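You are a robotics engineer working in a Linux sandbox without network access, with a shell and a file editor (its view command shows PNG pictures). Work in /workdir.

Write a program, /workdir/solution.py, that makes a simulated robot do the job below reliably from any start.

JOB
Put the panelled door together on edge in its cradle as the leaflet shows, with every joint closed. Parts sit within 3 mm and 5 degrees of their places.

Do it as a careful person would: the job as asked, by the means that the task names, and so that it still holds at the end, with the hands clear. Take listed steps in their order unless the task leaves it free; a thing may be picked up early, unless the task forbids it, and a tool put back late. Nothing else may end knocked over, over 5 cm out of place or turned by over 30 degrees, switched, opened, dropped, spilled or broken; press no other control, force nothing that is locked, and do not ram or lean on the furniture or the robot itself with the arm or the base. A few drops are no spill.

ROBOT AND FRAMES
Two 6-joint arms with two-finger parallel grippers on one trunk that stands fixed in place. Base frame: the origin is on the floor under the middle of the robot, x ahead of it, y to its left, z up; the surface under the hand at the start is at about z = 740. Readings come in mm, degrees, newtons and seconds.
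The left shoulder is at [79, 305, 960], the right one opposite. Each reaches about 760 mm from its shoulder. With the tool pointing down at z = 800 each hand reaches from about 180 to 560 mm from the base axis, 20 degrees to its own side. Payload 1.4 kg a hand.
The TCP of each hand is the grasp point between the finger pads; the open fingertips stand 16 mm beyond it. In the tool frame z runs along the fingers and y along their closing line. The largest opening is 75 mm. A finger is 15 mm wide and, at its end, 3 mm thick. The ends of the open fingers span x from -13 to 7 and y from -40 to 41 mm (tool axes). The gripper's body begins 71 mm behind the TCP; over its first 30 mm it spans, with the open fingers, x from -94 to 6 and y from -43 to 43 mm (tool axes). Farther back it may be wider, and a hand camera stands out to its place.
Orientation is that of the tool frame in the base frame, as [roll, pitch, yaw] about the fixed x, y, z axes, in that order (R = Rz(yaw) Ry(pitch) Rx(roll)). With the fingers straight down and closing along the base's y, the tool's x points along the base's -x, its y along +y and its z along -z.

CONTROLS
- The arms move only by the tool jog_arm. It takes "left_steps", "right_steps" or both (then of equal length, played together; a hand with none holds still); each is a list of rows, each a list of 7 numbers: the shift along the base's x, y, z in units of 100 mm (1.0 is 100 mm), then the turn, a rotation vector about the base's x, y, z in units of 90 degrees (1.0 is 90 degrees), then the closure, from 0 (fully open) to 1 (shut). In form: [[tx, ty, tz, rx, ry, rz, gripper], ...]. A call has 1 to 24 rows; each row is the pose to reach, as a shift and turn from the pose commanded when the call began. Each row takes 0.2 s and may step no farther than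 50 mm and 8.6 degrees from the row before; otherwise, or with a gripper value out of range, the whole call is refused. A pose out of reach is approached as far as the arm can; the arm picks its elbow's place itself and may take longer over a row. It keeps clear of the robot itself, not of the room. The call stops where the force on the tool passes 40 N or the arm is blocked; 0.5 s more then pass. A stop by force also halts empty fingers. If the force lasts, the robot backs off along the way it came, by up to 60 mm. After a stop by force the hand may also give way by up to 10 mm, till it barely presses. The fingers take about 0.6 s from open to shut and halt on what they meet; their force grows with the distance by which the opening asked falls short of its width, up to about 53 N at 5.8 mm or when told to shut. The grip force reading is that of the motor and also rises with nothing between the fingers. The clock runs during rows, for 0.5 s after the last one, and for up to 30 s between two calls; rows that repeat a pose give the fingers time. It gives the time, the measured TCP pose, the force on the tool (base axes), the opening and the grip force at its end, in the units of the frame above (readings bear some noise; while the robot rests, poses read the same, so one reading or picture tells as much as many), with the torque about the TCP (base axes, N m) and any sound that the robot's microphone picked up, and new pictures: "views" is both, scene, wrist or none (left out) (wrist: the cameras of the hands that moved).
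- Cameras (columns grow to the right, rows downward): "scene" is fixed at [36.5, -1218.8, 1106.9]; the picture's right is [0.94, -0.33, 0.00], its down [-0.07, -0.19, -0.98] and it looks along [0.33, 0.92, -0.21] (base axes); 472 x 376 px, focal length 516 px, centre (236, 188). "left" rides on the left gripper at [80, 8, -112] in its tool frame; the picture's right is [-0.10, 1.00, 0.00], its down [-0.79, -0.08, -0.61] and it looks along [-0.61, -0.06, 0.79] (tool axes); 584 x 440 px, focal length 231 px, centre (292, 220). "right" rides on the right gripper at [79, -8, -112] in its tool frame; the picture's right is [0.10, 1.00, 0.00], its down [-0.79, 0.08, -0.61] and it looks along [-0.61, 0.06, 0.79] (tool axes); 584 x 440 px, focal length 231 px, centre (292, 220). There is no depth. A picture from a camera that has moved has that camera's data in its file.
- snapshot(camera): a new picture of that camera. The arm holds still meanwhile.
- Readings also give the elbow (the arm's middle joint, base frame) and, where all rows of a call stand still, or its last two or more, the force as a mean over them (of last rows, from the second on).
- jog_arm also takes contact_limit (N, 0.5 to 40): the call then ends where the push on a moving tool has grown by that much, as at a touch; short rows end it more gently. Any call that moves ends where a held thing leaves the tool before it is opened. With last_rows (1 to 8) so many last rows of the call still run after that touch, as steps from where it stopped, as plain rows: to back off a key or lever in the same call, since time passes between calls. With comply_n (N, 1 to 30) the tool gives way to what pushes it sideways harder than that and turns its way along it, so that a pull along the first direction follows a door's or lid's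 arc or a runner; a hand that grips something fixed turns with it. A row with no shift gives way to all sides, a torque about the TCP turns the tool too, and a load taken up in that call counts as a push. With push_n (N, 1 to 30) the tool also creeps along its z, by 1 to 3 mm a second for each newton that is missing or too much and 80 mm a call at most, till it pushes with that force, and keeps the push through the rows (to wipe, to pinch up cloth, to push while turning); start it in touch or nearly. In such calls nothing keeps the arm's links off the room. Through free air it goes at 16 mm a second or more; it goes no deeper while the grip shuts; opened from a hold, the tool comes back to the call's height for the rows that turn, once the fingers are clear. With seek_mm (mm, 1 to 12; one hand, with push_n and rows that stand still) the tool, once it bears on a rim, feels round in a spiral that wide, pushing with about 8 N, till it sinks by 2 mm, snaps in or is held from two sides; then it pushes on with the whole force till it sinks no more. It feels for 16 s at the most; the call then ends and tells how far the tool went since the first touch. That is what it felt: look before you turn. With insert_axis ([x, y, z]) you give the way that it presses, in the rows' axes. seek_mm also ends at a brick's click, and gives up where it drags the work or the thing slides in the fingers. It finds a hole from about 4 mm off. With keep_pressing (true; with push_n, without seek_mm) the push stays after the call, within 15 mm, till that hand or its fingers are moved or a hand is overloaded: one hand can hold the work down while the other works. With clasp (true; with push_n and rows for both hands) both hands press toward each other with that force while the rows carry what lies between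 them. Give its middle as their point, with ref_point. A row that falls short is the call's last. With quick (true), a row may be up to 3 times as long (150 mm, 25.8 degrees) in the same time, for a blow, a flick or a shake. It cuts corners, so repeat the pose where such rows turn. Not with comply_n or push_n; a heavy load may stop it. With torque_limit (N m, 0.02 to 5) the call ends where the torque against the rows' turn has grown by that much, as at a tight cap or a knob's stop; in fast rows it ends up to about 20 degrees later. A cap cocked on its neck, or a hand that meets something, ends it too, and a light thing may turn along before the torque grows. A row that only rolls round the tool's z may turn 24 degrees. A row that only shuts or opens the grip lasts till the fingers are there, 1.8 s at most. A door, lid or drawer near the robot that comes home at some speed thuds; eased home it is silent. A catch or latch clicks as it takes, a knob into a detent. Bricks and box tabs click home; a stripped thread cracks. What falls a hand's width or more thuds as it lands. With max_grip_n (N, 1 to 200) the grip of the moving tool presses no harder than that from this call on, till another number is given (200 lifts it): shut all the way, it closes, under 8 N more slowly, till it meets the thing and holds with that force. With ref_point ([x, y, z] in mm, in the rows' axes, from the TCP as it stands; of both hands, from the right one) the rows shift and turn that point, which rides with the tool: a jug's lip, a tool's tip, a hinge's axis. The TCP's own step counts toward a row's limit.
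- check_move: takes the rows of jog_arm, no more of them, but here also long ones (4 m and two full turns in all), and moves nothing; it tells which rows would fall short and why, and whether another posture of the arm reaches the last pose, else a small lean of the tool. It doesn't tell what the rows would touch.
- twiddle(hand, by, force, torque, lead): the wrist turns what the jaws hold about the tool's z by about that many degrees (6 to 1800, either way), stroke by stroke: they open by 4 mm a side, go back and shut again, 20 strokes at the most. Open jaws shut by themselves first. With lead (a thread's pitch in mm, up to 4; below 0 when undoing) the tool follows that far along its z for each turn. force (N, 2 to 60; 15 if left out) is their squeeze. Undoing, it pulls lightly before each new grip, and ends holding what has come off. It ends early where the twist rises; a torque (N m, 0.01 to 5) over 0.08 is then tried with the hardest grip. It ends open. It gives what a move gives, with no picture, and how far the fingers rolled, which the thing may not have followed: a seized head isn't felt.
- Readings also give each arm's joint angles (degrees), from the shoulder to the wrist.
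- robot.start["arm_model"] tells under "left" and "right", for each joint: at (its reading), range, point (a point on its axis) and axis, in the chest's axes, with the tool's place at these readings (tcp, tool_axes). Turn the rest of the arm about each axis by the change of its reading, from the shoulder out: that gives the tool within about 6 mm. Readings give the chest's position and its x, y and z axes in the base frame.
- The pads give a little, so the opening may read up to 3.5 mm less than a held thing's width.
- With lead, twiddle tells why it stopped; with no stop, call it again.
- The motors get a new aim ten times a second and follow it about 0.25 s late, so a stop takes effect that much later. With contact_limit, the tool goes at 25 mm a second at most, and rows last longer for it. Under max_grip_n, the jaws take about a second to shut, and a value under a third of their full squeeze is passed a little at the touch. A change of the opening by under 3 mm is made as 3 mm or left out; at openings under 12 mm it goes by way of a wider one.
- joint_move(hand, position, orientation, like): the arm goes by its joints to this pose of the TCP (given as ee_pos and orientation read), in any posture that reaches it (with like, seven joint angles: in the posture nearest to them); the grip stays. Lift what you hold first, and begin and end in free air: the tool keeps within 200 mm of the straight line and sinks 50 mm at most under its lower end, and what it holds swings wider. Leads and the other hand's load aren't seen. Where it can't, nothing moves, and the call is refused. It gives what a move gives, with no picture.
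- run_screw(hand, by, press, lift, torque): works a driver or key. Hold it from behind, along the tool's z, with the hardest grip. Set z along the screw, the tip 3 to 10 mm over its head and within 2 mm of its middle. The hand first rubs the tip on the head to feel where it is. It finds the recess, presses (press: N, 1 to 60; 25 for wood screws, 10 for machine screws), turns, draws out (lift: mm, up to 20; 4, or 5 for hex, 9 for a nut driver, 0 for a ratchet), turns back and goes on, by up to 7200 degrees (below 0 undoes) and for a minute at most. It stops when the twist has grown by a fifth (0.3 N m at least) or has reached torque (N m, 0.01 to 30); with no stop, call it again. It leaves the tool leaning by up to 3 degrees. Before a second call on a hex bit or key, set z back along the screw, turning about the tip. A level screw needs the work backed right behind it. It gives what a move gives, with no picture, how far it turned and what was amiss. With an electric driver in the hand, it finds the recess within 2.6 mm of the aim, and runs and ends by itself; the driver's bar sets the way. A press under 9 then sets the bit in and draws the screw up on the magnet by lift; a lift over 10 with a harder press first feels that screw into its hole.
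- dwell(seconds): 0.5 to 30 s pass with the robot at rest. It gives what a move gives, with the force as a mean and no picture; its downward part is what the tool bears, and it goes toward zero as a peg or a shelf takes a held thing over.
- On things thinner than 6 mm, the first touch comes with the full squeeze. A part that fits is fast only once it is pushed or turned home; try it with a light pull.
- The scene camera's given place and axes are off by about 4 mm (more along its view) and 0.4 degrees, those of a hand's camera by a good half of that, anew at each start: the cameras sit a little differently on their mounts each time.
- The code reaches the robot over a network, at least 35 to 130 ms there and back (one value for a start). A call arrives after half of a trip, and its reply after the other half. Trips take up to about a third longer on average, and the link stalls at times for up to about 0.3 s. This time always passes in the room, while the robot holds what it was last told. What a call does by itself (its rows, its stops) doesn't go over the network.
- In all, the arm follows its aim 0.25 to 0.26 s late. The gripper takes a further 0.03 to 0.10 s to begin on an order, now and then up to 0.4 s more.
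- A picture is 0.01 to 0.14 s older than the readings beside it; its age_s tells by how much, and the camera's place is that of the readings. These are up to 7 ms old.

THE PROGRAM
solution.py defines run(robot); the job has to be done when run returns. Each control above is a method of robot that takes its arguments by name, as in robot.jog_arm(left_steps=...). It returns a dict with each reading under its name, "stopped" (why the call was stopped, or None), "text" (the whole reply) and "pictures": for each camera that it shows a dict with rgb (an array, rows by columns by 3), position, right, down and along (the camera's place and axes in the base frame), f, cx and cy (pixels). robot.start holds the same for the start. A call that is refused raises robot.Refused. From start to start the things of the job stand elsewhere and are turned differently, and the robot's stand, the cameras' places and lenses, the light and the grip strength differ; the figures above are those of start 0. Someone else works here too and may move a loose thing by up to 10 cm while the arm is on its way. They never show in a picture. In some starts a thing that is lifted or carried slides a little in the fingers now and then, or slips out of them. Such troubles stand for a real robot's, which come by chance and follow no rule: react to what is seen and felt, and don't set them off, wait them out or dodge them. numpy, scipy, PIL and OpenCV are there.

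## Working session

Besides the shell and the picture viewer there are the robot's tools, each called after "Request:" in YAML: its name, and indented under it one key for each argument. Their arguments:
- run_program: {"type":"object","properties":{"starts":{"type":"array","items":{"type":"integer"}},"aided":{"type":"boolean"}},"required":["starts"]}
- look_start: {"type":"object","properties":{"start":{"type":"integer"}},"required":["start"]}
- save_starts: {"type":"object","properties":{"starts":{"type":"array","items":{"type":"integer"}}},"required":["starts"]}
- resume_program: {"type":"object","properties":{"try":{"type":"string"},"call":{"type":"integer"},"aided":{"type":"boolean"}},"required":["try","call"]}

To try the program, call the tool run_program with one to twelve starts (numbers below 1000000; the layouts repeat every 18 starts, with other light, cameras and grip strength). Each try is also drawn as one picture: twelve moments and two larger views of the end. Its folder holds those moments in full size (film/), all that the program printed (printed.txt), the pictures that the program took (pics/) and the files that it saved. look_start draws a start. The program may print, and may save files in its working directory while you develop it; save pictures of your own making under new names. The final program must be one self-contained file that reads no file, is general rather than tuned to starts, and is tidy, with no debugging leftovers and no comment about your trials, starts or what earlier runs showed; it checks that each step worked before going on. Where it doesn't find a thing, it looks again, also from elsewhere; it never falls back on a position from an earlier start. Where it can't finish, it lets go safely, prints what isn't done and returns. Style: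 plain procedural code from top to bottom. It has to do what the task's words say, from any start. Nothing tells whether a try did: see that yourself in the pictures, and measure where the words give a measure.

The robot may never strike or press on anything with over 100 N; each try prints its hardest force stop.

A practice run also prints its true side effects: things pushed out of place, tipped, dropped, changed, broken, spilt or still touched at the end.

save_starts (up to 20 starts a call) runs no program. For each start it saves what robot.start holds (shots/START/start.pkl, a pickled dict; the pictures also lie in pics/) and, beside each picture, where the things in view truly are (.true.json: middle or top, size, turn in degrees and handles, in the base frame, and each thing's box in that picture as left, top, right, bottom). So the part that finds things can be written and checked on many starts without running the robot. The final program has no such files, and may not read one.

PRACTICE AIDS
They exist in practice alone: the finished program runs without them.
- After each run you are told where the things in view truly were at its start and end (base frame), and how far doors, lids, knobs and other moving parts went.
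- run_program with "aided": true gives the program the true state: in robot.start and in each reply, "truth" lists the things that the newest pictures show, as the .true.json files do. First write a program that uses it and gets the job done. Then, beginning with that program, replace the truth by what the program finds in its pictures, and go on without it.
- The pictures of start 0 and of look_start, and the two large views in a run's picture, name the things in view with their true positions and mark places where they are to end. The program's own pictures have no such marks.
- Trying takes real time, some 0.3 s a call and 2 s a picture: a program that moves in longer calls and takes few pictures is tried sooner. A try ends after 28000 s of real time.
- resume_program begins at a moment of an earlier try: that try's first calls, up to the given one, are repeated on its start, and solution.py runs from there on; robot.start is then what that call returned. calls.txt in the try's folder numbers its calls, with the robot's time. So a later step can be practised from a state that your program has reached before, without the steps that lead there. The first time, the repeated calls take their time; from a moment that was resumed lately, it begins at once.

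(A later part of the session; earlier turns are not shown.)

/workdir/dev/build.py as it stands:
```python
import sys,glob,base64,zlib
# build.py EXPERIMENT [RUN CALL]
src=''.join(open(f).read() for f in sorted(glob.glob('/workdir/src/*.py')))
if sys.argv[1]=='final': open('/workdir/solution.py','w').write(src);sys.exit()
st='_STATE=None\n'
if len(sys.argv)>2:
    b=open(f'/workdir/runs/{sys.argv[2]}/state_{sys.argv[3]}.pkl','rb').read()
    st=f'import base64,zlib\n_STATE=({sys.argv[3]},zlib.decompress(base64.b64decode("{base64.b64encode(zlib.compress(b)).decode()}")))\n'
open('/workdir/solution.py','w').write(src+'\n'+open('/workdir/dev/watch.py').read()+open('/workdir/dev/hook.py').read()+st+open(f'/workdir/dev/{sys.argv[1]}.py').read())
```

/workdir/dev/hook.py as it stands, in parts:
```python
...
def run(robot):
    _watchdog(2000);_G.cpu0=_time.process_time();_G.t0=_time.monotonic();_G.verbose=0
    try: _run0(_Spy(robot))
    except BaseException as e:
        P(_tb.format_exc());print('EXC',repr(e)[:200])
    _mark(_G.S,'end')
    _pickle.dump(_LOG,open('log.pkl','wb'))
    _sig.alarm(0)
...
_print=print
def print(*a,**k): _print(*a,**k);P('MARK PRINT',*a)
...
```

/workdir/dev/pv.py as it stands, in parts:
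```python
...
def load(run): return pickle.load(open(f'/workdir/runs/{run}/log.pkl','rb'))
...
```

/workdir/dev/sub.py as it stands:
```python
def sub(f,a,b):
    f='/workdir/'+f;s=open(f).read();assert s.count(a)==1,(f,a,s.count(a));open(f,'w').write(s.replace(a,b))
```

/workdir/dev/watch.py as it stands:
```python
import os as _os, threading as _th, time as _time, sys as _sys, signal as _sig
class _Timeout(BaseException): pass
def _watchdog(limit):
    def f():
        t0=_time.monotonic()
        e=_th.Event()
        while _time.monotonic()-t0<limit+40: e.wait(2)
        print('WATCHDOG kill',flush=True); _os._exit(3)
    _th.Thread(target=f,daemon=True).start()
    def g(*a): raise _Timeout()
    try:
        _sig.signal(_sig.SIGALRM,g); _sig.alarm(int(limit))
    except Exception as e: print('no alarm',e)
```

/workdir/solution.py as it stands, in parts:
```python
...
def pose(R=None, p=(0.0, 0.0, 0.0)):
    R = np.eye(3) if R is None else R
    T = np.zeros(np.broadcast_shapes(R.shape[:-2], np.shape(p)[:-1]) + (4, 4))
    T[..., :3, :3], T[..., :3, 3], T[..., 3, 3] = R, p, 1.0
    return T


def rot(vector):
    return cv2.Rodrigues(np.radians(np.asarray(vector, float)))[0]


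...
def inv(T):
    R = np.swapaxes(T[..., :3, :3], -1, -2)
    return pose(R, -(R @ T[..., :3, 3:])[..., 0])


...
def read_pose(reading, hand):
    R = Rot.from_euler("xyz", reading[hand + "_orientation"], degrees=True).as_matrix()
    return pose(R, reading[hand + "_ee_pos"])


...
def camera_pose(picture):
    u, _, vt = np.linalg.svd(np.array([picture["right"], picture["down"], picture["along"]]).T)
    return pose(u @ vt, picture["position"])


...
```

Request:
run_program:
  starts: [36,44,49,50]

```text
start 36: the program crashed; ended at 9 s after 7 calls; force stops 0; side effects: none; picture: runs/029_start36/film.png
truly, at the start (base frame, mm): ash stile middle [597.0, 9.0, 758.0], turned -73.0 degrees; ash stile middle [494.0, 339.0, 758.0], turned 25.0 degrees; ash rail middle [347.0, -213.0, 750.0], turned -106.0 degrees; ash rail middle [339.0, -420.0, 750.0], turned -97.0 degrees; ash muntin middle [338.0, -339.0, 750.0], turned -79.0 degrees; walnut panel middle [544.0, -334.0, 823.0], turned -123.0 degrees; walnut panel middle [588.0, -363.0, 823.0], turned -123.0 degrees; model drawer middle [326.0, 595.0, 760.0], turned -87.0 degrees; model drawer middle [439.0, 595.0, 760.0], turned -90.0 degrees; panel holder middle [566.0, -348.0, 752.0], turned -123.0 degrees; model drawer middle [552.0, 595.0, 760.0], turned -93.0 degrees; striped model door middle [331.0, 725.0, 793.0], turned -90.0 degrees; striped model door middle [369.0, 725.0, 793.0], turned -90.0 degrees; narrow model backboard middle [411.0, 725.0, 793.0], turned -90.0 degrees; narrow model backboard middle [449.0, 725.0, 793.0], turned -90.0 degrees; back holder middle [430.0, 725.0, 753.0], turned -90.0 degrees
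truly, at the end (base frame, mm): ash stile middle [597.0, 9.0, 758.0], turned -73.0 degrees; ash stile middle [494.0, 339.0, 758.0], turned 25.0 degrees; ash rail middle [347.0, -213.0, 750.0], turned -106.0 degrees; ash rail middle [339.0, -420.0, 750.0], turned -97.0 degrees; ash muntin middle [338.0, -339.0, 750.0], turned -79.0 degrees; walnut panel middle [544.0, -334.0, 823.0], turned -123.0 degrees; walnut panel middle [588.0, -363.0, 823.0], turned -123.0 degrees; model drawer middle [326.0, 595.0, 760.0], turned -87.0 degrees; model drawer middle [439.0, 595.0, 760.0], turned -90.0 degrees; striped model door middle [331.0, 725.0, 793.0], turned -90.0 degrees; striped model door middle [369.0, 725.0, 793.0], turned -90.0 degrees; narrow model backboard middle [411.0, 725.0, 793.0], turned -90.0 degrees; narrow model backboard middle [449.0, 725.0, 793.0], turned -90.0 degrees; model drawer middle [552.0, 595.0, 760.0], turned -93.0 degrees; back holder middle [430.0, 725.0, 753.0], turned -90.0 degrees; wide model backboard middle [487.0, 725.0, 793.0], turned -90.0 degrees
                                ~^^^^^^^^^^^^^^^^^
  File "solution.py", line 1741, in P
    print(f'[{_G.calls}]',*a,file=_G.out,flush=True)
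    ~~~~~^^^^^^^^^^^^^^^^^^^^^^^^^^^^^^^^^^^^^^^^^^^
  File "solution.py", line 1823, in print
    def print(*a,**k): _print(*a,**k);P('MARK PRINT',*a)
                                      ~^^^^^^^^^^^^^^^^^
  File "solution.py", line 1741, in P
    print(f'[{_G.calls}]',*a,file=_G.out,flush=True)
    ~~~~~^^^^^^^^^^^^^^^^^^^^^^^^^^^^^^^^^^^^^^^^^^^
  File "solution.py", line 1823, in print
    def print(*a,**k): _print(*a,**k);P('MARK PRINT',*a)
                                      ~^^^^^^^^^^^^^^^^^
  File "solution.py", line 1741, in P
    print(f'[{_G.calls}]',*a,file=_G.out,flush=True)
    ~~~~~^^^^^^^^^^^^^^^^^^^^^^^^^^^^^^^^^^^^^^^^^^^
  File "solution.py", line 1823, in print
    def print(*a,**k): _print(*a,**k);P('MARK PRINT',*a)
                                      ~^^^^^^^^^^^^^^^^^
  File "solution.py", line 1741, in P
    print(f'[{_G.calls}]',*a,file=_G.out,flush=True)
    ~~~~~^^^^^^^^^^^^^^^^^^^^^^^^^^^^^^^^^^^^^^^^^^^
  File "solution.py", line 1823, in print
    def print(*a,**k): _print(*a,**k);P('MARK PRINT',*a)
                                      ~^^^^^^^^^^^^^^^^^
  File "solution.py", line 1741, in P
    print(f'[{_G.calls}]',*a,file=_G.out,flush=True)
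    ~~~~~^^^^^^^^^^^^^^^^^^^^^^^^^^^^^^^^^^^^^^^^^^^
  File "solution.py", line 1823, in print
    def print(*a,**k): _print(*a,**k);P('MARK PRINT',*a)
                                      ~^^^^^^^^^^^^^^^^^
  File "solution.py", line 1741, in P
    print(f'[{_G.calls}]',*a,file=_G.out,flush=True)
    ~~~~~^^^^^^^^^^^^^^^^^^^^^^^^^^^^^^^^^^^^^^^^^^^
  File "solution.py", line 1823, in print
    def print(*a,**k): _print(*a,**k);P('MARK PRINT',*a)
                                      ~^^^^^^^^^^^^^^^^^
  File "solution.py", line 1741, in P
    print(f'[{_G.calls}]',*a,file=_G.out,flush=True)
    ~~~~~^^^^^^^^^^^^^^^^^^^^^^^^^^^^^^^^^^^^^^^^^^^
  File "solution.py", line 1823, in print
    def print(*a,**k): _print(*a,**k);P('MARK PRINT',*a)
                                      ~^^^^^^^^^^^^^^^^^
  File "solution.py", line 1741, in P
    print(f'[{_G.calls}]',*a,file=_G.out,flush=True)
    ~~~~~^^^^^^^^^^^^^^^^^^^^^^^^^^^^^^^^^^^^^^^^^^^
  File "solution.py", line 1823, in print
    def print(*a,**k): _print(*a,**k);P('MARK PRINT',*a)
                                      ~^^^^^^^^^^^^^^^^^
RecursionError: maximum recursion depth exceeded

start 44: the program crashed; ended at 9 s after 7 calls; force stops 0; side effects: none; picture: runs/029_start44/film.png
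truly, at the start (base frame, mm): ash stile middle [388.0, 136.0, 758.0], turned 104.0 degrees; ash stile middle [541.0, 555.0, 758.0], turned 0.0 degrees; ash rail middle [503.0, -47.0, 750.0], turned -94.0 degrees; ash rail middle [437.0, -207.0, 750.0], turned -78.0 degrees; ash muntin middle [405.0, -114.0, 750.0], turned -93.0 degrees; walnut panel middle [593.0, -164.0, 823.0], turned -116.0 degrees; walnut panel middle [640.0, -187.0, 823.0], turned -116.0 degrees; model drawer middle [376.0, 795.0, 760.0], turned -87.0 degrees
truly, at the end (base frame, mm): ash stile middle [388.0, 136.0, 758.0], turned 104.0 degrees; ash stile middle [541.0, 555.0, 758.0], turned 0.0 degrees; ash rail middle [503.0, -47.0, 750.0], turned -94.0 degrees; ash rail middle [437.0, -207.0, 750.0], turned -78.0 degrees; ash muntin middle [405.0, -114.0, 750.0], turned -93.0 degrees; walnut panel middle [593.0, -164.0, 823.0], turned -116.0 degrees; walnut panel middle [640.0, -187.0, 823.0], turned -116.0 degrees
                                ~^^^^^^^^^^^^^^^^^
  File "solution.py", line 1741, in P
    print(f'[{_G.calls}]',*a,file=_G.out,flush=True)
    ~~~~~^^^^^^^^^^^^^^^^^^^^^^^^^^^^^^^^^^^^^^^^^^^
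  File "solution.py", line 1823, in print
    def print(*a,**k): _print(*a,**k);P('MARK PRINT',*a)
                                      ~^^^^^^^^^^^^^^^^^
  File "solution.py", line 1741, in P
    print(f'[{_G.calls}]',*a,file=_G.out,flush=True)
    ~~~~~^^^^^^^^^^^^^^^^^^^^^^^^^^^^^^^^^^^^^^^^^^^
  File "solution.py", line 1823, in print
    def print(*a,**k): _print(*a,**k);P('MARK PRINT',*a)
                                      ~^^^^^^^^^^^^^^^^^
  File "solution.py", line 1741, in P
    print(f'[{_G.calls}]',*a,file=_G.out,flush=True)
    ~~~~~^^^^^^^^^^^^^^^^^^^^^^^^^^^^^^^^^^^^^^^^^^^
  File "solution.py", line 1823, in print
    def print(*a,**k): _print(*a,**k);P('MARK PRINT',*a)
                                      ~^^^^^^^^^^^^^^^^^
  File "solution.py", line 1741, in P
    print(f'[{_G.calls}]',*a,file=_G.out,flush=True)
    ~~~~~^^^^^^^^^^^^^^^^^^^^^^^^^^^^^^^^^^^^^^^^^^^
  File "solution.py", line 1823, in print
    def print(*a,**k): _print(*a,**k);P('MARK PRINT',*a)
                                      ~^^^^^^^^^^^^^^^^^
  File "solution.py", line 1741, in P
    print(f'[{_G.calls}]',*a,file=_G.out,flush=True)
    ~~~~~^^^^^^^^^^^^^^^^^^^^^^^^^^^^^^^^^^^^^^^^^^^
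  File "solution.py", line 1823, in print
    def print(*a,**k): _print(*a,**k);P('MARK PRINT',*a)
                                      ~^^^^^^^^^^^^^^^^^
  File "solution.py", line 1741, in P
    print(f'[{_G.calls}]',*a,file=_G.out,flush=True)
    ~~~~~^^^^^^^^^^^^^^^^^^^^^^^^^^^^^^^^^^^^^^^^^^^
  File "solution.py", line 1823, in print
    def print(*a,**k): _print(*a,**k);P('MARK PRINT',*a)
                                      ~^^^^^^^^^^^^^^^^^
  File "solution.py", line 1741, in P
    print(f'[{_G.calls}]',*a,file=_G.out,flush=True)
    ~~~~~^^^^^^^^^^^^^^^^^^^^^^^^^^^^^^^^^^^^^^^^^^^
  File "solution.py", line 1823, in print
    def print(*a,**k): _print(*a,**k);P('MARK PRINT',*a)
                                      ~^^^^^^^^^^^^^^^^^
  File "solution.py", line 1741, in P
    print(f'[{_G.calls}]',*a,file=_G.out,flush=True)
    ~~~~~^^^^^^^^^^^^^^^^^^^^^^^^^^^^^^^^^^^^^^^^^^^
  File "solution.py", line 1823, in print
    def print(*a,**k): _print(*a,**k);P('MARK PRINT',*a)
                                      ~^^^^^^^^^^^^^^^^^
RecursionError: maximum recursion depth exceeded

start 49: the program crashed; ended at 9 s after 7 calls; force stops 0; side effects: none; picture: runs/029_start49/film.png
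truly, at the start (base frame, mm): ash stile middle [306.0, 219.0, 758.0], turned -165.0 degrees; ash stile middle [354.0, 339.0, 758.0], turned -3.0 degrees; ash rail middle [267.0, -245.0, 750.0], turned -100.0 degrees; ash rail middle [258.0, -443.0, 750.0], turned -78.0 degrees; ash muntin middle [274.0, -330.0, 750.0], turned -90.0 degrees; walnut panel middle [425.0, -318.0, 823.0], turned -76.0 degrees; walnut panel middle [476.0, -305.0, 823.0], turned -76.0 degrees; model drawer middle [339.0, 595.0, 760.0], turned -90.0 degrees; model drawer middle [226.0, 595.0, 760.0], turned -87.0 degrees; model drawer middle [452.0, 595.0, 760.0], turned -93.0 degrees; narrow model backboard middle [311.0, 725.0, 793.0], turned -90.0 degrees; striped model door middle [269.0, 725.0, 793.0], turned -90.0 degrees; narrow model backboard middle [349.0, 725.0, 793.0], turned -90.0 degrees; striped model door middle [231.0, 725.0, 793.0], turned -90.0 degrees; wide model backboard middle [387.0, 725.0, 793.0], turned -90.0 degrees; wide model backboard middle [425.0, 725.0, 793.0], turned -90.0 degrees
truly, at the end (base frame, mm): ash stile middle [306.0, 219.0, 758.0], turned -165.0 degrees; ash stile middle [354.0, 339.0, 758.0], turned -3.0 degrees; ash rail middle [267.0, -245.0, 750.0], turned -100.0 degrees; ash rail middle [258.0, -443.0, 750.0], turned -78.0 degrees; ash muntin middle [274.0, -330.0, 750.0], turned -90.0 degrees; walnut panel middle [425.0, -318.0, 823.0], turned -76.0 degrees; walnut panel middle [476.0, -305.0, 823.0], turned -76.0 degrees; model drawer middle [226.0, 595.0, 760.0], turned -87.0 degrees; model drawer middle [339.0, 595.0, 760.0], turned -90.0 degrees; striped model door middle [231.0, 725.0, 793.0], turned -90.0 degrees; striped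 model door middle [269.0, 725.0, 793.0], turned -90.0 degrees; narrow model backboard middle [311.0, 725.0, 793.0], turned -90.0 degrees; model drawer middle [452.0, 595.0, 760.0], turned -93.0 degrees; narrow model backboard middle [349.0, 725.0, 793.0], turned -90.0 degrees; panel holder middle [450.0, -311.0, 752.0], turned -76.0 degrees; wide model backboard middle [387.0, 725.0, 793.0], turned -90.0 degrees
                                ~^^^^^^^^^^^^^^^^^
  File "solution.py", line 1741, in P
    print(f'[{_G.calls}]',*a,file=_G.out,flush=True)
    ~~~~~^^^^^^^^^^^^^^^^^^^^^^^^^^^^^^^^^^^^^^^^^^^
  File "solution.py", line 1823, in print
    def print(*a,**k): _print(*a,**k);P('MARK PRINT',*a)
                                      ~^^^^^^^^^^^^^^^^^
  File "solution.py", line 1741, in P
    print(f'[{_G.calls}]',*a,file=_G.out,flush=True)
    ~~~~~^^^^^^^^^^^^^^^^^^^^^^^^^^^^^^^^^^^^^^^^^^^
  File "solution.py", line 1823, in print
    def print(*a,**k): _print(*a,**k);P('MARK PRINT',*a)
                                      ~^^^^^^^^^^^^^^^^^
  File "solution.py", line 1741, in P
    print(f'[{_G.calls}]',*a,file=_G.out,flush=True)
    ~~~~~^^^^^^^^^^^^^^^^^^^^^^^^^^^^^^^^^^^^^^^^^^^
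  File "solution.py", line 1823, in print
    def print(*a,**k): _print(*a,**k);P('MARK PRINT',*a)
                                      ~^^^^^^^^^^^^^^^^^
  File "solution.py", line 1741, in P
    print(f'[{_G.calls}]',*a,file=_G.out,flush=True)
    ~~~~~^^^^^^^^^^^^^^^^^^^^^^^^^^^^^^^^^^^^^^^^^^^
  File "solution.py", line 1823, in print
    def print(*a,**k): _print(*a,**k);P('MARK PRINT',*a)
                                      ~^^^^^^^^^^^^^^^^^
  File "solution.py", line 1741, in P
    print(f'[{_G.calls}]',*a,file=_G.out,flush=True)
    ~~~~~^^^^^^^^^^^^^^^^^^^^^^^^^^^^^^^^^^^^^^^^^^^
  File "solution.py", line 1823, in print
    def print(*a,**k): _print(*a,**k);P('MARK PRINT',*a)
                                      ~^^^^^^^^^^^^^^^^^
  File "solution.py", line 1741, in P
    print(f'[{_G.calls}]',*a,file=_G.out,flush=True)
    ~~~~~^^^^^^^^^^^^^^^^^^^^^^^^^^^^^^^^^^^^^^^^^^^
  File "solution.py", line 1823, in print
    def print(*a,**k): _print(*a,**k);P('MARK PRINT',*a)
                                      ~^^^^^^^^^^^^^^^^^
  File "solution.py", line 1741, in P
    print(f'[{_G.calls}]',*a,file=_G.out,flush=True)
    ~~~~~^^^^^^^^^^^^^^^^^^^^^^^^^^^^^^^^^^^^^^^^^^^
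  File "solution.py", line 1823, in print
    def print(*a,**k): _print(*a,**k);P('MARK PRINT',*a)
                                      ~^^^^^^^^^^^^^^^^^
  File "solution.py", line 1741, in P
    print(f'[{_G.calls}]',*a,file=_G.out,flush=True)
    ~~~~~^^^^^^^^^^^^^^^^^^^^^^^^^^^^^^^^^^^^^^^^^^^
  File "solution.py", line 1823, in print
    def print(*a,**k): _print(*a,**k);P('MARK PRINT',*a)
                                      ~^^^^^^^^^^^^^^^^^
RecursionError: maximum recursion depth exceeded

start 50: the program crashed; ended at 10 s after 7 calls; force stops 0; side effects: none; picture: runs/029_start50/film.png
truly, at the start (base frame, mm): ash stile middle [345.0, 138.0, 758.0], turned -68.0 degrees; ash stile middle [400.0, 386.0, 758.0], turned 1.0 degrees; ash rail middle [338.0, -181.0, 750.0], turned -93.0 degrees; ash rail middle [358.0, -320.0, 750.0], turned -103.0 degrees; ash muntin middle [359.0, -243.0, 750.0], turned -92.0 degrees; walnut panel middle [646.0, -178.0, 823.0], turned -87.0 degrees; walnut panel middle [697.0, -175.0, 823.0], turned -87.0 degrees; leaflet middle [713.0, 141.0, 873.0], turned -82.0 degrees; panel holder middle [672.0, -176.0, 752.0], turned -87.0 degrees
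truly, at the end (base frame, mm): ash stile middle [345.0, 138.0, 758.0], turned -68.0 degrees; ash stile middle [400.0, 386.0, 758.0], turned 1.0 degrees; ash rail middle [338.0, -181.0, 750.0], turned -93.0 degrees; ash rail middle [358.0, -320.0, 750.0], turned -103.0 degrees; ash muntin middle [359.0, -243.0, 750.0], turned -92.0 degrees; walnut panel middle [646.0, -178.0, 823.0], turned -87.0 degrees; walnut panel middle [697.0, -175.0, 823.0], turned -87.0 degrees; model drawer middle [326.0, 695.0, 760.0], turned -87.0 degrees; model drawer middle [439.0, 695.0, 760.0], turned -90.0 degrees
                                ~^^^^^^^^^^^^^^^^^
  File "solution.py", line 1741, in P
    print(f'[{_G.calls}]',*a,file=_G.out,flush=True)
    ~~~~~^^^^^^^^^^^^^^^^^^^^^^^^^^^^^^^^^^^^^^^^^^^
  File "solution.py", line 1823, in print
    def print(*a,**k): _print(*a,**k);P('MARK PRINT',*a)
                                      ~^^^^^^^^^^^^^^^^^
  File "solution.py", line 1741, in P
    print(f'[{_G.calls}]',*a,file=_G.out,flush=True)
    ~~~~~^^^^^^^^^^^^^^^^^^^^^^^^^^^^^^^^^^^^^^^^^^^
  File "solution.py", line 1823, in print
    def print(*a,**k): _print(*a,**k);P('MARK PRINT',*a)
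                                      ~^^^^^^^^^^^^^^^^^
  File "solution.py", line 1741, in P
    print(f'[{_G.calls}]',*a,file=_G.out,flush=True)
    ~~~~~^^^^^^^^^^^^^^^^^^^^^^^^^^^^^^^^^^^^^^^^^^^
  File "solution.py", line 1823, in print
    def print(*a,**k): _print(*a,**k);P('MARK PRINT',*a)
                                      ~^^^^^^^^^^^^^^^^^
  File "solution.py", line 1741, in P
    print(f'[{_G.calls}]',*a,file=_G.out,flush=True)
    ~~~~~^^^^^^^^^^^^^^^^^^^^^^^^^^^^^^^^^^^^^^^^^^^
  File "solution.py", line 1823, in print
    def print(*a,**k): _print(*a,**k);P('MARK PRINT',*a)
                                      ~^^^^^^^^^^^^^^^^^
  File "solution.py", line 1741, in P
    print(f'[{_G.calls}]',*a,file=_G.out,flush=True)
    ~~~~~^^^^^^^^^^^^^^^^^^^^^^^^^^^^^^^^^^^^^^^^^^^
  File "solution.py", line 1823, in print
    def print(*a,**k): _print(*a,**k);P('MARK PRINT',*a)
                                      ~^^^^^^^^^^^^^^^^^
  File "solution.py", line 1741, in P
    print(f'[{_G.calls}]',*a,file=_G.out,flush=True)
    ~~~~~^^^^^^^^^^^^^^^^^^^^^^^^^^^^^^^^^^^^^^^^^^^
  File "solution.py", line 1823, in print
    def print(*a,**k): _print(*a,**k);P('MARK PRINT',*a)
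                                      ~^^^^^^^^^^^^^^^^^
  File "solution.py", line 1741, in P
    print(f'[{_G.calls}]',*a,file=_G.out,flush=True)
    ~~~~~^^^^^^^^^^^^^^^^^^^^^^^^^^^^^^^^^^^^^^^^^^^
  File "solution.py", line 1823, in print
    def print(*a,**k): _print(*a,**k);P('MARK PRINT',*a)
                                      ~^^^^^^^^^^^^^^^^^
  File "solution.py", line 1741, in P
    print(f'[{_G.calls}]',*a,file=_G.out,flush=True)
    ~~~~~^^^^^^^^^^^^^^^^^^^^^^^^^^^^^^^^^^^^^^^^^^^
  File "solution.py", line 1823, in print
    def print(*a,**k): _print(*a,**k);P('MARK PRINT',*a)
                                      ~^^^^^^^^^^^^^^^^^
RecursionError: maximum recursion depth exceeded
```

```bash
cd /workdir; python3 - <<'E'
exec(open('dev/sub.py').read())
sub('dev/hook.py',"    print(f'[{_G.calls}]',*a,file=_G.out,flush=True)","    _print(f'[{_G.calls}]',*a,file=_G.out,flush=True)")
E
python3 dev/build.py ex11
cat > dev/mock.py <<'E'
# dry run: ideal arms, blank pictures
import pickle,sys,os,numpy as np
from scipy.spatial.transform import Rotation as Rot
sys.path.insert(0,'/workdir');os.makedirs('/tmp/mock',exist_ok=True);os.chdir('/tmp/mock')
import solution as M
class R:
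    class Refused(Exception): pass
    def __init__(s):
        s.start=pickle.load(open('/workdir/shots/0/start.pkl','rb'));s.T={h:M.read_pose(s.start,h) for h in M.HANDS};s.w={h:75. for h in M.HANDS};s.n=0
        s.m={h:M.inv(s.T[h])@M.camera_pose(s.start['pictures'][h]) for h in M.HANDS}
    def rep(s):
        s.n+=1
        if s.n>int(sys.argv[1]): raise KeyboardInterrupt
        r={'stopped':None,'text':'','t':s.n}
        for h,T in s.T.items(): r.update({h+'_ee_pos':T[:3,3],h+'_orientation':Rot.from_matrix(T[:3,:3]).as_euler('xyz',degrees=True),h+'_width':s.w[h],h+'_force':[0,0,0]})
        return r
    def check_move(s,**k): return {'text':'every row is in reach'}
    def jog_arm(s,**k):
        for h in M.HANDS:
            if h+'_steps' in k:
                r=np.array(k[h+'_steps'][-1]);s.T[h]=M.pose(M.rot(90*r[3:6])@s.T[h][:3,:3],s.T[h][:3,3]+100*r[:3]);s.w[h]=75*(1-r[6])
        return s.rep()
    def snapshot(s,camera):
        C=s.T[camera]@s.m[camera];p=dict(s.start['pictures'][camera]);p.update(rgb=np.full_like(p['rgb'],90),right=C[:3,0],down=C[:3,1],along=C[:3,2],position=C[:3,3])
        return {'pictures':{camera:p},'text':'','stopped':None}
M.run(R())
E
timeout 500 python3 dev/mock.py 130 2>&1 | tail -5; grep -v look /tmp/mock/out.txt | head -20
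```

```text
Trying again: I can't find the bottom stile and the cradle and the first panel and the first rail and the holder and the muntin and the second panel and the second rail and the top stile.
Trying again: I can't find the bottom stile and the cradle and the first panel and the first rail and the holder and the muntin and the second panel and the second rail and the top stile.
Trying again: I can't find the bottom stile and the cradle and the first panel and the first rail and the holder and the muntin and the second panel and the second rail and the top stile.
EXC KeyboardInterrupt()
[56] MARK PRINT Trying again: I can't find the bottom stile and the cradle and the first panel and the first rail and the holder and the muntin and the second panel and the second rail and the top stile.
[56] TRACE survey:1051 < run:1699
[118] MARK PRINT Trying again: I can't find the bottom stile and the cradle and the first panel and the first rail and the holder and the muntin and the second panel and the second rail and the top stile.
[118] TRACE survey:1051 < run:1699
[180] MARK PRINT Trying again: I can't find the bottom stile and the cradle and the first panel and the first rail and the holder and the muntin and the second panel and the second rail and the top stile.
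[180] TRACE survey:1051 < run:1699
[224] Traceback (most recent call last):
  File "/workdir/solution.py", line 1773, in run
    try: _run0(_Spy(robot))
         ~~~~~^^^^^^^^^^^^^
  File "/workdir/solution.py", line 1699, in run
    survey(S)
    ~~~~~~^^^
  File "/workdir/solution.py", line 1044, in survey
    travel(S, hand, solve(S, hand, T))
    ~~~~~~^^^^^^^^^^^^^^^^^^^^^^^^^^^^
  File "/workdir/solution.py", line 776, in travel
    move(S, hand, Q[1:])
    ~~~~^^^^^^^^^^^^^^^^
  File "/workdir/solution.py", line 1791, in move
```

Request:
run_program:
  starts: [36,44,49,50]

```text
start 36: the program ran to its end; ended at 1789 s after 1521 calls; force stops 0; side effects: none; picture: runs/030_start36/film.png
truly, at the start (base frame, mm): ash stile middle [597.0, 9.0, 758.0], turned -73.0 degrees; ash stile middle [494.0, 339.0, 758.0], turned 25.0 degrees; ash rail middle [347.0, -213.0, 750.0], turned -106.0 degrees; ash rail middle [339.0, -420.0, 750.0], turned -97.0 degrees; ash muntin middle [338.0, -339.0, 750.0], turned -79.0 degrees; walnut panel middle [544.0, -334.0, 823.0], turned -123.0 degrees; walnut panel middle [588.0, -363.0, 823.0], turned -123.0 degrees; model drawer middle [326.0, 595.0, 760.0], turned -87.0 degrees; model drawer middle [439.0, 595.0, 760.0], turned -90.0 degrees; panel holder middle [566.0, -348.0, 752.0], turned -123.0 degrees; model drawer middle [552.0, 595.0, 760.0], turned -93.0 degrees; striped model door middle [331.0, 725.0, 793.0], turned -90.0 degrees; striped model door middle [369.0, 725.0, 793.0], turned -90.0 degrees; narrow model backboard middle [411.0, 725.0, 793.0], turned -90.0 degrees; narrow model backboard middle [449.0, 725.0, 793.0], turned -90.0 degrees; back holder middle [430.0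, 725.0, 753.0], turned -90.0 degrees
truly, at the end (base frame, mm): ash stile middle [470.0, -30.0, 770.0], turned -90.0 degrees; ash stile middle [494.0, 339.0, 758.0], turned 25.0 degrees; ash rail middle [470.0, 92.0, 857.0], turned -90.0 degrees; ash rail middle [470.0, -152.0, 857.0], turned 90.0 degrees; ash muntin middle [470.0, -30.0, 857.0], turned -90.0 degrees; walnut panel middle [345.0, -28.0, 749.0], turned 129.0 degrees; walnut panel middle [393.0, -497.0, 746.0], turned -158.0 degrees; model drawer middle [326.0, 595.0, 760.0], turned -87.0 degrees; striped model door middle [331.0, 725.0, 793.0], turned -90.0 degrees; model drawer middle [439.0, 595.0, 760.0], turned -90.0 degrees; striped model door middle [369.0, 725.0, 793.0], turned -90.0 degrees; narrow model backboard middle [411.0, 725.0, 793.0], turned -90.0 degrees; narrow model backboard middle [449.0, 725.0, 793.0], turned -90.0 degrees; back holder middle [430.0, 725.0, 753.0], turned -90.0 degrees; wide model backboard middle [487.0, 725.0, 793.0], turned -90.0 degrees; model drawer middle [552.0, 595.0, 760.0], turned -93.0 degrees
Trying again: the first panel doesn't go in.
Trying again: the first panel doesn't go in.
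Trying again: the left hand can't reach there.
Trying again: the right hand didn't get the first panel.
Trying again: the second panel doesn't go in.
Trying again: the second panel doesn't go in.
Trying again: the second panel doesn't go in.
Trying again: the second panel doesn't go in.
Not in place: second panel, top stile.

start 44: the program ran to its end; ended at 1716 s after 1510 calls; force stops 0; side effects: none; picture: runs/030_start44/film.png
truly, at the start (base frame, mm): ash stile middle [388.0, 136.0, 758.0], turned 104.0 degrees; ash stile middle [541.0, 555.0, 758.0], turned 0.0 degrees; ash rail middle [503.0, -47.0, 750.0], turned -94.0 degrees; ash rail middle [437.0, -207.0, 750.0], turned -78.0 degrees; ash muntin middle [405.0, -114.0, 750.0], turned -93.0 degrees; walnut panel middle [593.0, -164.0, 823.0], turned -116.0 degrees; walnut panel middle [640.0, -187.0, 823.0], turned -116.0 degrees; model drawer middle [376.0, 795.0, 760.0], turned -87.0 degrees
truly, at the end (base frame, mm): ash stile middle [520.0, 171.0, 770.0], turned 90.0 degrees; ash stile middle [541.0, 555.0, 758.0], turned 0.0 degrees; ash rail middle [520.0, 292.0, 857.0], turned -90.0 degrees; ash rail middle [520.0, 48.0, 857.0], turned 90.0 degrees; ash muntin middle [520.0, 171.0, 857.0], turned -91.0 degrees; walnut panel middle [520.0, 231.0, 856.0], turned -90.0 degrees; walnut panel middle [520.0, 110.0, 856.0], turned -90.0 degrees; model drawer middle [376.0, 795.0, 760.0], turned -87.0 degrees
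Trying again: the right hand can't reach there.
Trying again: the second rail doesn't go in.
Trying again: the second rail doesn't go in.
Trying again: the second rail doesn't go in.
Trying again: the second panel doesn't go in.
Trying again: I can't find the first panel.
Trying again: I can't find the first panel.
Not in place: first panel, top stile.

start 49: the program ran to its end; ended at 207 s after 199 calls; force stops 0; side effects: none; picture: runs/030_start49/film.png
truly, at the start (base frame, mm): ash stile middle [306.0, 219.0, 758.0], turned -165.0 degrees; ash stile middle [354.0, 339.0, 758.0], turned -3.0 degrees; ash rail middle [267.0, -245.0, 750.0], turned -100.0 degrees; ash rail middle [258.0, -443.0, 750.0], turned -78.0 degrees; ash muntin middle [274.0, -330.0, 750.0], turned -90.0 degrees; walnut panel middle [425.0, -318.0, 823.0], turned -76.0 degrees; walnut panel middle [476.0, -305.0, 823.0], turned -76.0 degrees; model drawer middle [339.0, 595.0, 760.0], turned -90.0 degrees; model drawer middle [226.0, 595.0, 760.0], turned -87.0 degrees; model drawer middle [452.0, 595.0, 760.0], turned -93.0 degrees; narrow model backboard middle [311.0, 725.0, 793.0], turned -90.0 degrees; striped model door middle [269.0, 725.0, 793.0], turned -90.0 degrees; narrow model backboard middle [349.0, 725.0, 793.0], turned -90.0 degrees; striped model door middle [231.0, 725.0, 793.0], turned -90.0 degrees; wide model backboard middle [387.0, 725.0, 793.0], turned -90.0 degrees; wide model backboard middle [425.0, 725.0, 793.0], turned -90.0 degrees
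truly, at the end (base frame, mm): ash stile middle [370.0, -30.0, 770.0], turned 90.0 degrees; ash stile middle [354.0, 339.0, 758.0], turned -3.0 degrees; ash rail middle [267.0, -245.0, 750.0], turned -100.0 degrees; ash rail middle [258.0, -443.0, 750.0], turned -78.0 degrees; ash muntin middle [274.0, -330.0, 750.0], turned -90.0 degrees; walnut panel middle [425.0, -318.0, 823.0], turned -76.0 degrees; walnut panel middle [476.0, -305.0, 823.0], turned -76.0 degrees; model drawer middle [226.0, 595.0, 760.0], turned -87.0 degrees; model drawer middle [339.0, 595.0, 760.0], turned -90.0 degrees; striped model door middle [231.0, 725.0, 793.0], turned -90.0 degrees; striped model door middle [269.0, 725.0, 793.0], turned -90.0 degrees; narrow model backboard middle [311.0, 725.0, 793.0], turned -90.0 degrees; narrow model backboard middle [349.0, 725.0, 793.0], turned -90.0 degrees; wide model backboard middle [387.0, 725.0, 793.0], turned -90.0 degrees; model drawer middle [452.0, 595.0, 760.0], turned -93.0 degrees; back holder middle [330.0, 725.0, 753.0], turned -90.0 degrees
Trying again: no hand can bring the first rail to its place.
Trying again: no hand can bring the first rail to its place.
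Trying again: no hand can bring the first rail to its place.
Trying again: no hand can bring the first rail to its place.
Trying again: no hand can bring the first rail to its place.
Trying again: no hand can bring the first rail to its place.
Trying again: no hand can bring the first rail to its place.
Trying again: no hand can bring the first rail to its place.
Not in place: first rail, second rail, muntin, first panel, second panel, top stile.

start 50: the program ran to its end; ended at 1385 s after 1261 calls; force stops 0; side effects: door holder tipped; picture: runs/030_start50/film.png
truly, at the start (base frame, mm): ash stile middle [345.0, 138.0, 758.0], turned -68.0 degrees; ash stile middle [400.0, 386.0, 758.0], turned 1.0 degrees; ash rail middle [338.0, -181.0, 750.0], turned -93.0 degrees; ash rail middle [358.0, -320.0, 750.0], turned -103.0 degrees; ash muntin middle [359.0, -243.0, 750.0], turned -92.0 degrees; walnut panel middle [646.0, -178.0, 823.0], turned -87.0 degrees; walnut panel middle [697.0, -175.0, 823.0], turned -87.0 degrees; leaflet middle [713.0, 141.0, 873.0], turned -82.0 degrees; panel holder middle [672.0, -176.0, 752.0], turned -87.0 degrees
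truly, at the end (base frame, mm): ash stile middle [470.0, 70.0, 770.0], turned -90.0 degrees; ash stile middle [470.0, 70.0, 944.0], turned -90.0 degrees; ash rail middle [470.0, -52.0, 857.0], turned 90.0 degrees; ash muntin middle [470.0, 70.0, 857.0], turned -90.0 degrees; walnut panel middle [470.0, 10.0, 856.0], turned -90.0 degrees; model drawer middle [326.0, 695.0, 760.0], turned -87.0 degrees; model drawer middle [439.0, 695.0, 760.0], turned -90.0 degrees; striped model door middle [331.0, 825.0, 793.0], turned -90.0 degrees; striped model door middle [369.0, 825.0, 793.0], turned -90.0 degrees; narrow model backboard middle [411.0, 825.0, 793.0], turned -90.0 degrees
Trying again: the first panel doesn't go in.
Trying again: I can't find the first panel and the second panel.
Trying again: I can't find the first panel and the second panel.
Trying again: I can't find the first panel and the second panel.
Trying again: I can't find the first panel and the second panel.
Trying again: I can't find the first panel and the second panel.
Not in place: first panel, second panel.
```

```bash
cd /workdir; for s in 36 44 49 50; do echo == $s; grep -E 'MARK|plan|STOP|TRACE|CHECK' runs/030_start$s/out.txt | cut -c1-170 | awk '{k=$2$3$4$5$6$7; if(k!=p) print; p=k}' | sed 's/cpu=[0-9]* //' | head -75; done
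```

```text
== 36
[27] MARK sorted t=50.5 real=22 checks=16
[27] plan bottom stile l c2.1 p0,10 dir-89/40 h0
[40] MARK fetched bottom stile t=72.6 real=31 checks=24
[71] MARK checked 1 -0.1/-0.0 t=117.9 real=64 checks=43
[74] plan first rail r c0.2 p0,-17 dir1/70 h0
[85] MARK fetched first rail t=144.7 real=74 checks=52
[114] MARK checked 2 -0.1/-0.1 t=192.6 real=111 checks=65
[117] plan second rail rl c5.8 p-0,-45 dir1/70 h0
[127] MARK fetched second rail t=218.2 real=122 checks=73
[142] MARK handed t=251.8 real=141 checks=82
[167] MARK checked 3 0.1/0.1 t=296.2 real=170 checks=95
[171] plan muntin r c0.4 p0,-17 dir1/75 h0
[180] MARK fetched muntin t=322.8 real=179 checks=103
[213] MARK checked 4 -0.6/-0.6 t=377.4 real=217 checks=118
[216] plan first panel r c3.4 p20,52 dir91/60 h24
[226] MARK fetched first panel t=405.0 real=228 checks=126
[332] MARK PRINT Trying again: the first panel doesn't go in.
[332] TRACE put_in:1629 < run:1706
[340] plan first panel r c4.6 p16,52 dir92/63 h48
[340] MARK fetched first panel t=591.1 real=377 checks=169
[452] MARK PRINT Trying again: the first panel doesn't go in.
[452] TRACE put_in:1629 < run:1706
[460] plan first panel rl c5.7 p-0,52 dir-89/55 h12
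[460] MARK fetched first panel t=783.0 real=540 checks=214
[474] MARK handed t=819.6 real=559 checks=222
[474] MARK PRINT Trying again: the left hand can't reach there.
[474] TRACE travel:766 < bring:1495 < put_in:1622 < run:1706
[481] plan first panel lr c10.1 p30,66 dir91/70 h24
[481] MARK fetched first panel t=826.0 real=564 checks=226
[489] MARK PRINT Trying again: the right hand didn't get the first panel.
[489] TRACE hand_over:1444 < run:1704
[497] plan first panel lr c9.9 p30,66 dir91/70 h24
[497] MARK fetched first panel t=854.3 real=581 checks=236
[511] MARK handed t=882.3 real=595 checks=244
[539] MARK checked 5 0.6/0.6 t=926.9 real=631 checks=256
[541] plan second panel r c2.9 p10,52 dir91/60 h24
[553] MARK fetched second panel t=955.2 real=642 checks=265
[665] MARK PRINT Trying again: the second panel doesn't go in.
[665] TRACE put_in:1629 < run:1706
[674] plan second panel r c3.8 p5,50 dir92/62 h24
[674] MARK fetched second panel t=1153.2 real=806 checks=311
[802] MARK PRINT Trying again: the second panel doesn't go in.
[802] TRACE put_in:1629 < run:1706
[811] plan second panel r c5.4 p5,49 dir92/71 h36
[811] MARK fetched second panel t=1369.9 real=974 checks=363
[924] MARK PRINT Trying again: the second panel doesn't go in.
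[924] TRACE put_in:1629 < run:1706
[933] plan second panel r c9.7 p6,47 dir92/83 h48
[933] MARK fetched second panel t=1571.8 real=1123 checks=410
[1043] MARK PRINT Trying again: the second panel doesn't go in.
[1043] TRACE put_in:1629 < run:1706
[1059] MARK PRINT Not in place: second panel, top stile.
[1059] MARK end t=1788.8 real=1277 checks=462
== 44
[27] MARK sorted t=52.5 real=24 checks=16
[27] plan bottom stile l c0.5 p0,10 dir-12/0 h0
[39] MARK fetched bottom stile t=75.6 real=33 checks=23
[113] MARK checked 1 0.1/0.1 t=179.0 real=114 checks=69
[116] plan first rail rl c6.1 p0,39 dir-1/60 h0
[120] MARK PRINT Trying again: the right hand can't reach there.
[120] TRACE postures:784 < glide:795 < settle:804 < reach_for:1362 < close_on:1369 < fetch:1433 < run:1702
[135] plan first rail rl c7.0 p0,-31 dir-1/70 h0
[149] MARK fetched first rail t=253.6 real=145 checks=92
[166] MARK handed t=291.5 real=168 checks=103
[196] MARK checked 2 0.7/0.7 t=342.4 real=200 checks=117
[199] plan second rail rl c5.5 p-0,25 dir-1/60 h0
[210] MARK fetched second rail t=372.7 real=211 checks=126
[226] MARK handed t=406.7 real=231 checks=136
[306] MARK PRINT Trying again: the second rail doesn't go in.
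[306] TRACE put_in:1629 < run:1706
[315] plan second rail l c1.9 p0,26 dir-1/60 h0
[315] MARK fetched second rail t=533.0 real=323 checks=172
[386] MARK PRINT Trying again: the second rail doesn't go in.
[386] TRACE put_in:1629 < run:1706
[395] plan second rail l c3.9 p0,26 dir-1/60 h0
[395] MARK fetched second rail t=649.3 real=406 checks=205
[475] MARK PRINT Trying again: the second rail doesn't go in.
[475] TRACE put_in:1629 < run:1706
[484] plan second rail l c5.8 p0,26 dir-1/60 h0
[484] MARK fetched second rail t=768.9 real=489 checks=241
[505] MARK checked 3 0.6/0.6 t=804.6 real=513 checks=252
[508] plan muntin r c0.9 p0,-17 dir-1/75 h0
[520] MARK fetched muntin t=837.4 real=526 checks=262
[556] MARK checked 4 0.1/0.1 t=899.4 real=570 checks=278
[559] plan first panel rlr c10.6 p0,52 dir89/95 h60
[571] MARK fetched first panel t=934.9 real=586 checks=288
[587] MARK handed t=973.0 real=608 checks=298
[602] MARK handed t=1005.9 real=627 checks=307
[669] MARK checked 5 -0.3/-0.2 t=1123.3 real=724 checks=333
[673] plan second panel r c3.0 p0,66 dir89/90 h36
[685] MARK fetched second panel t=1165.2 real=741 checks=344
[791] MARK PRINT Trying again: the second panel doesn't go in.
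[791] TRACE put_in:1629 < run:1706
[799] plan second panel r c3.5 p-1,68 dir90/92 h36
[799] MARK fetched second panel t=1358.7 real=881 checks=387
[891] MARK checked 5 8.8/8.3 t=1507.8 real=1006 checks=421
[948] MARK PRINT Trying again: I can't find the first panel.
[948] TRACE survey:1051 < find_missing:1111 < fetch:1420 < run:1702
[1010] MARK PRINT Trying again: I can't find the first panel.
[1010] TRACE survey:1051 < find_missing:1111 < fetch:1420 < run:1702
[1018] MARK PRINT Not in place: first panel, top stile.
[1018] MARK end t=1716.3 real=1082 checks=492
== 49
[28] MARK sorted t=53.9 real=25 checks=17
[28] plan bottom stile l c0.6 p0,10 dir77/0 h0
[38] MARK fetched bottom stile t=69.5 real=33 checks=22
[61] MARK checked 1 0.0/-0.2 t=108.2 real=63 checks=38
[63] plan first rail ----NONE----
[63] MARK PRINT Trying again: no hand can bring the first rail to its place.
[63] TRACE fetch:1429 < run:1702
[71] plan first rail ----NONE----
[71] MARK PRINT Trying again: no hand can bring the first rail to its place.
[71] TRACE fetch:1429 < run:1702
[79] plan first rail ----NONE----
[79] MARK PRINT Trying again: no hand can bring the first rail to its place.
[79] TRACE fetch:1429 < run:1702
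[87] plan first rail ----NONE----
[87] MARK PRINT Trying again: no hand can bring the first rail to its place.
[87] TRACE fetch:1429 < run:1702
[95] plan first rail ----NONE----
[95] MARK PRINT Trying again: no hand can bring the first rail to its place.
[95] TRACE fetch:1429 < run:1702
[103] plan first rail ----NONE----
[103] MARK PRINT Trying again: no hand can bring the first rail to its place.
[103] TRACE fetch:1429 < run:1702
[111] plan first rail ----NONE----
[111] MARK PRINT Trying again: no hand can bring the first rail to its place.
[111] TRACE fetch:1429 < run:1702
[119] plan first rail ----NONE----
[119] MARK PRINT Trying again: no hand can bring the first rail to its place.
[119] TRACE fetch:1429 < run:1702
[127] MARK PRINT Not in place: first rail, second rail, muntin, first panel, second panel, top stile.
[127] MARK end t=206.7 real=133 checks=72
== 50
[26] MARK sorted t=48.9 real=23 checks=15
[26] plan bottom stile l c0.4 p0,3 dir-98/0 h0
[37] MARK fetched bottom stile t=69.6 real=32 checks=21
[66] MARK checked 1 -0.1/0.0 t=112.2 real=62 checks=38
[68] plan first rail r c1.3 p0,-17 dir-0/75 h0
[77] MARK fetched first rail t=134.8 real=71 checks=44
[98] MARK checked 2 -0.6/-0.6 t=170.7 real=96 checks=55
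[101] plan second rail l c3.8 p-0,39 dir-0/65 h0
[111] MARK fetched second rail t=202.1 real=107 checks=63
[132] MARK checked 3 0.3/0.3 t=239.7 real=134 checks=74
[134] plan muntin r c0.2 p0,-17 dir-0/70 h0
[144] MARK fetched muntin t=263.7 real=143 checks=81
[168] MARK checked 4 -0.6/-0.6 t=303.7 real=170 checks=93
[171] plan first panel ----NONE----
[171] plan first panel r c4.4 p20,66 dir90/70 h24
[171] plan second panel r c4.1 p0,66 dir90/80 h24
[171] plan first panel r c7.5 p10,66 dir90/75 h60
[171] plan second panel ----NONE----
[171] plan first panel ----NONE----
[171] plan second panel ----NONE----
[171] plan first panel ----NONE----
[171] plan second panel ----NONE----
[171] plan first panel lr c9.5 p0,52 dir90/95 h60
[171] plan second panel ----NONE----
[171] plan first panel lr c8.4 p0,52 dir90/95 h60
[171] plan second panel ----NONE----
[193] MARK holder turn -24.30387255431386
[193] plan first panel r c4.3 p20,66 dir90/70 h24
[205] MARK fetched first panel t=382.1 real=207 checks=112
[302] MARK PRINT Trying again: the first panel doesn't go in.
[302] TRACE put_in:1629 < run:1706
[310] plan first panel r c4.5 p22,69 dir89/71 h24
[310] MARK fetched first panel t=552.2 real=341 checks=152
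[337] MARK checked 5 -1.5/-1.5 t=592.2 real=374 checks=163
[340] plan second panel r c3.9 p0,66 dir90/80 h24
[358] MARK fetched second panel t=632.4 real=387 checks=179
[428] MARK checked 6 -0.6/-0.5 t=755.1 real=499 checks=205
[431] plan top stile l c2.0 p0,3 dir-90/35 h0
[442] MARK fetched top stile t=782.4 real=509 checks=214
[517] MARK checked 5 0.6/1.0 t=893.5 real=627 checks=245
[582] MARK PRINT Trying again: I can't find the first panel and the second panel.
[582] TRACE survey:1051 < find_missing:1111 < fetch:1420 < run:1702
[644] MARK PRINT Trying again: I can't find the first panel and the second panel.
[644] TRACE survey:1051 < find_missing:1111 < fetch:1420 < run:1702
[706] MARK PRINT Trying again: I can't find the first panel and the second panel.
[706] TRACE survey:1051 < find_missing:1111 < fetch:1420 < run:1702
[768] MARK PRINT Trying again: I can't find the first panel and the second panel.
[768] TRACE survey:1051 < find_missing:1111 < fetch:1420 < run:1702
[830] MARK PRINT Trying again: I can't find the first panel and the second panel.
[830] TRACE survey:1051 < find_missing:1111 < fetch:1420 < run:1702
[838] MARK PRINT Not in place: first panel, second panel.
[838] MARK end t=1385.0 real=835 checks=423
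```

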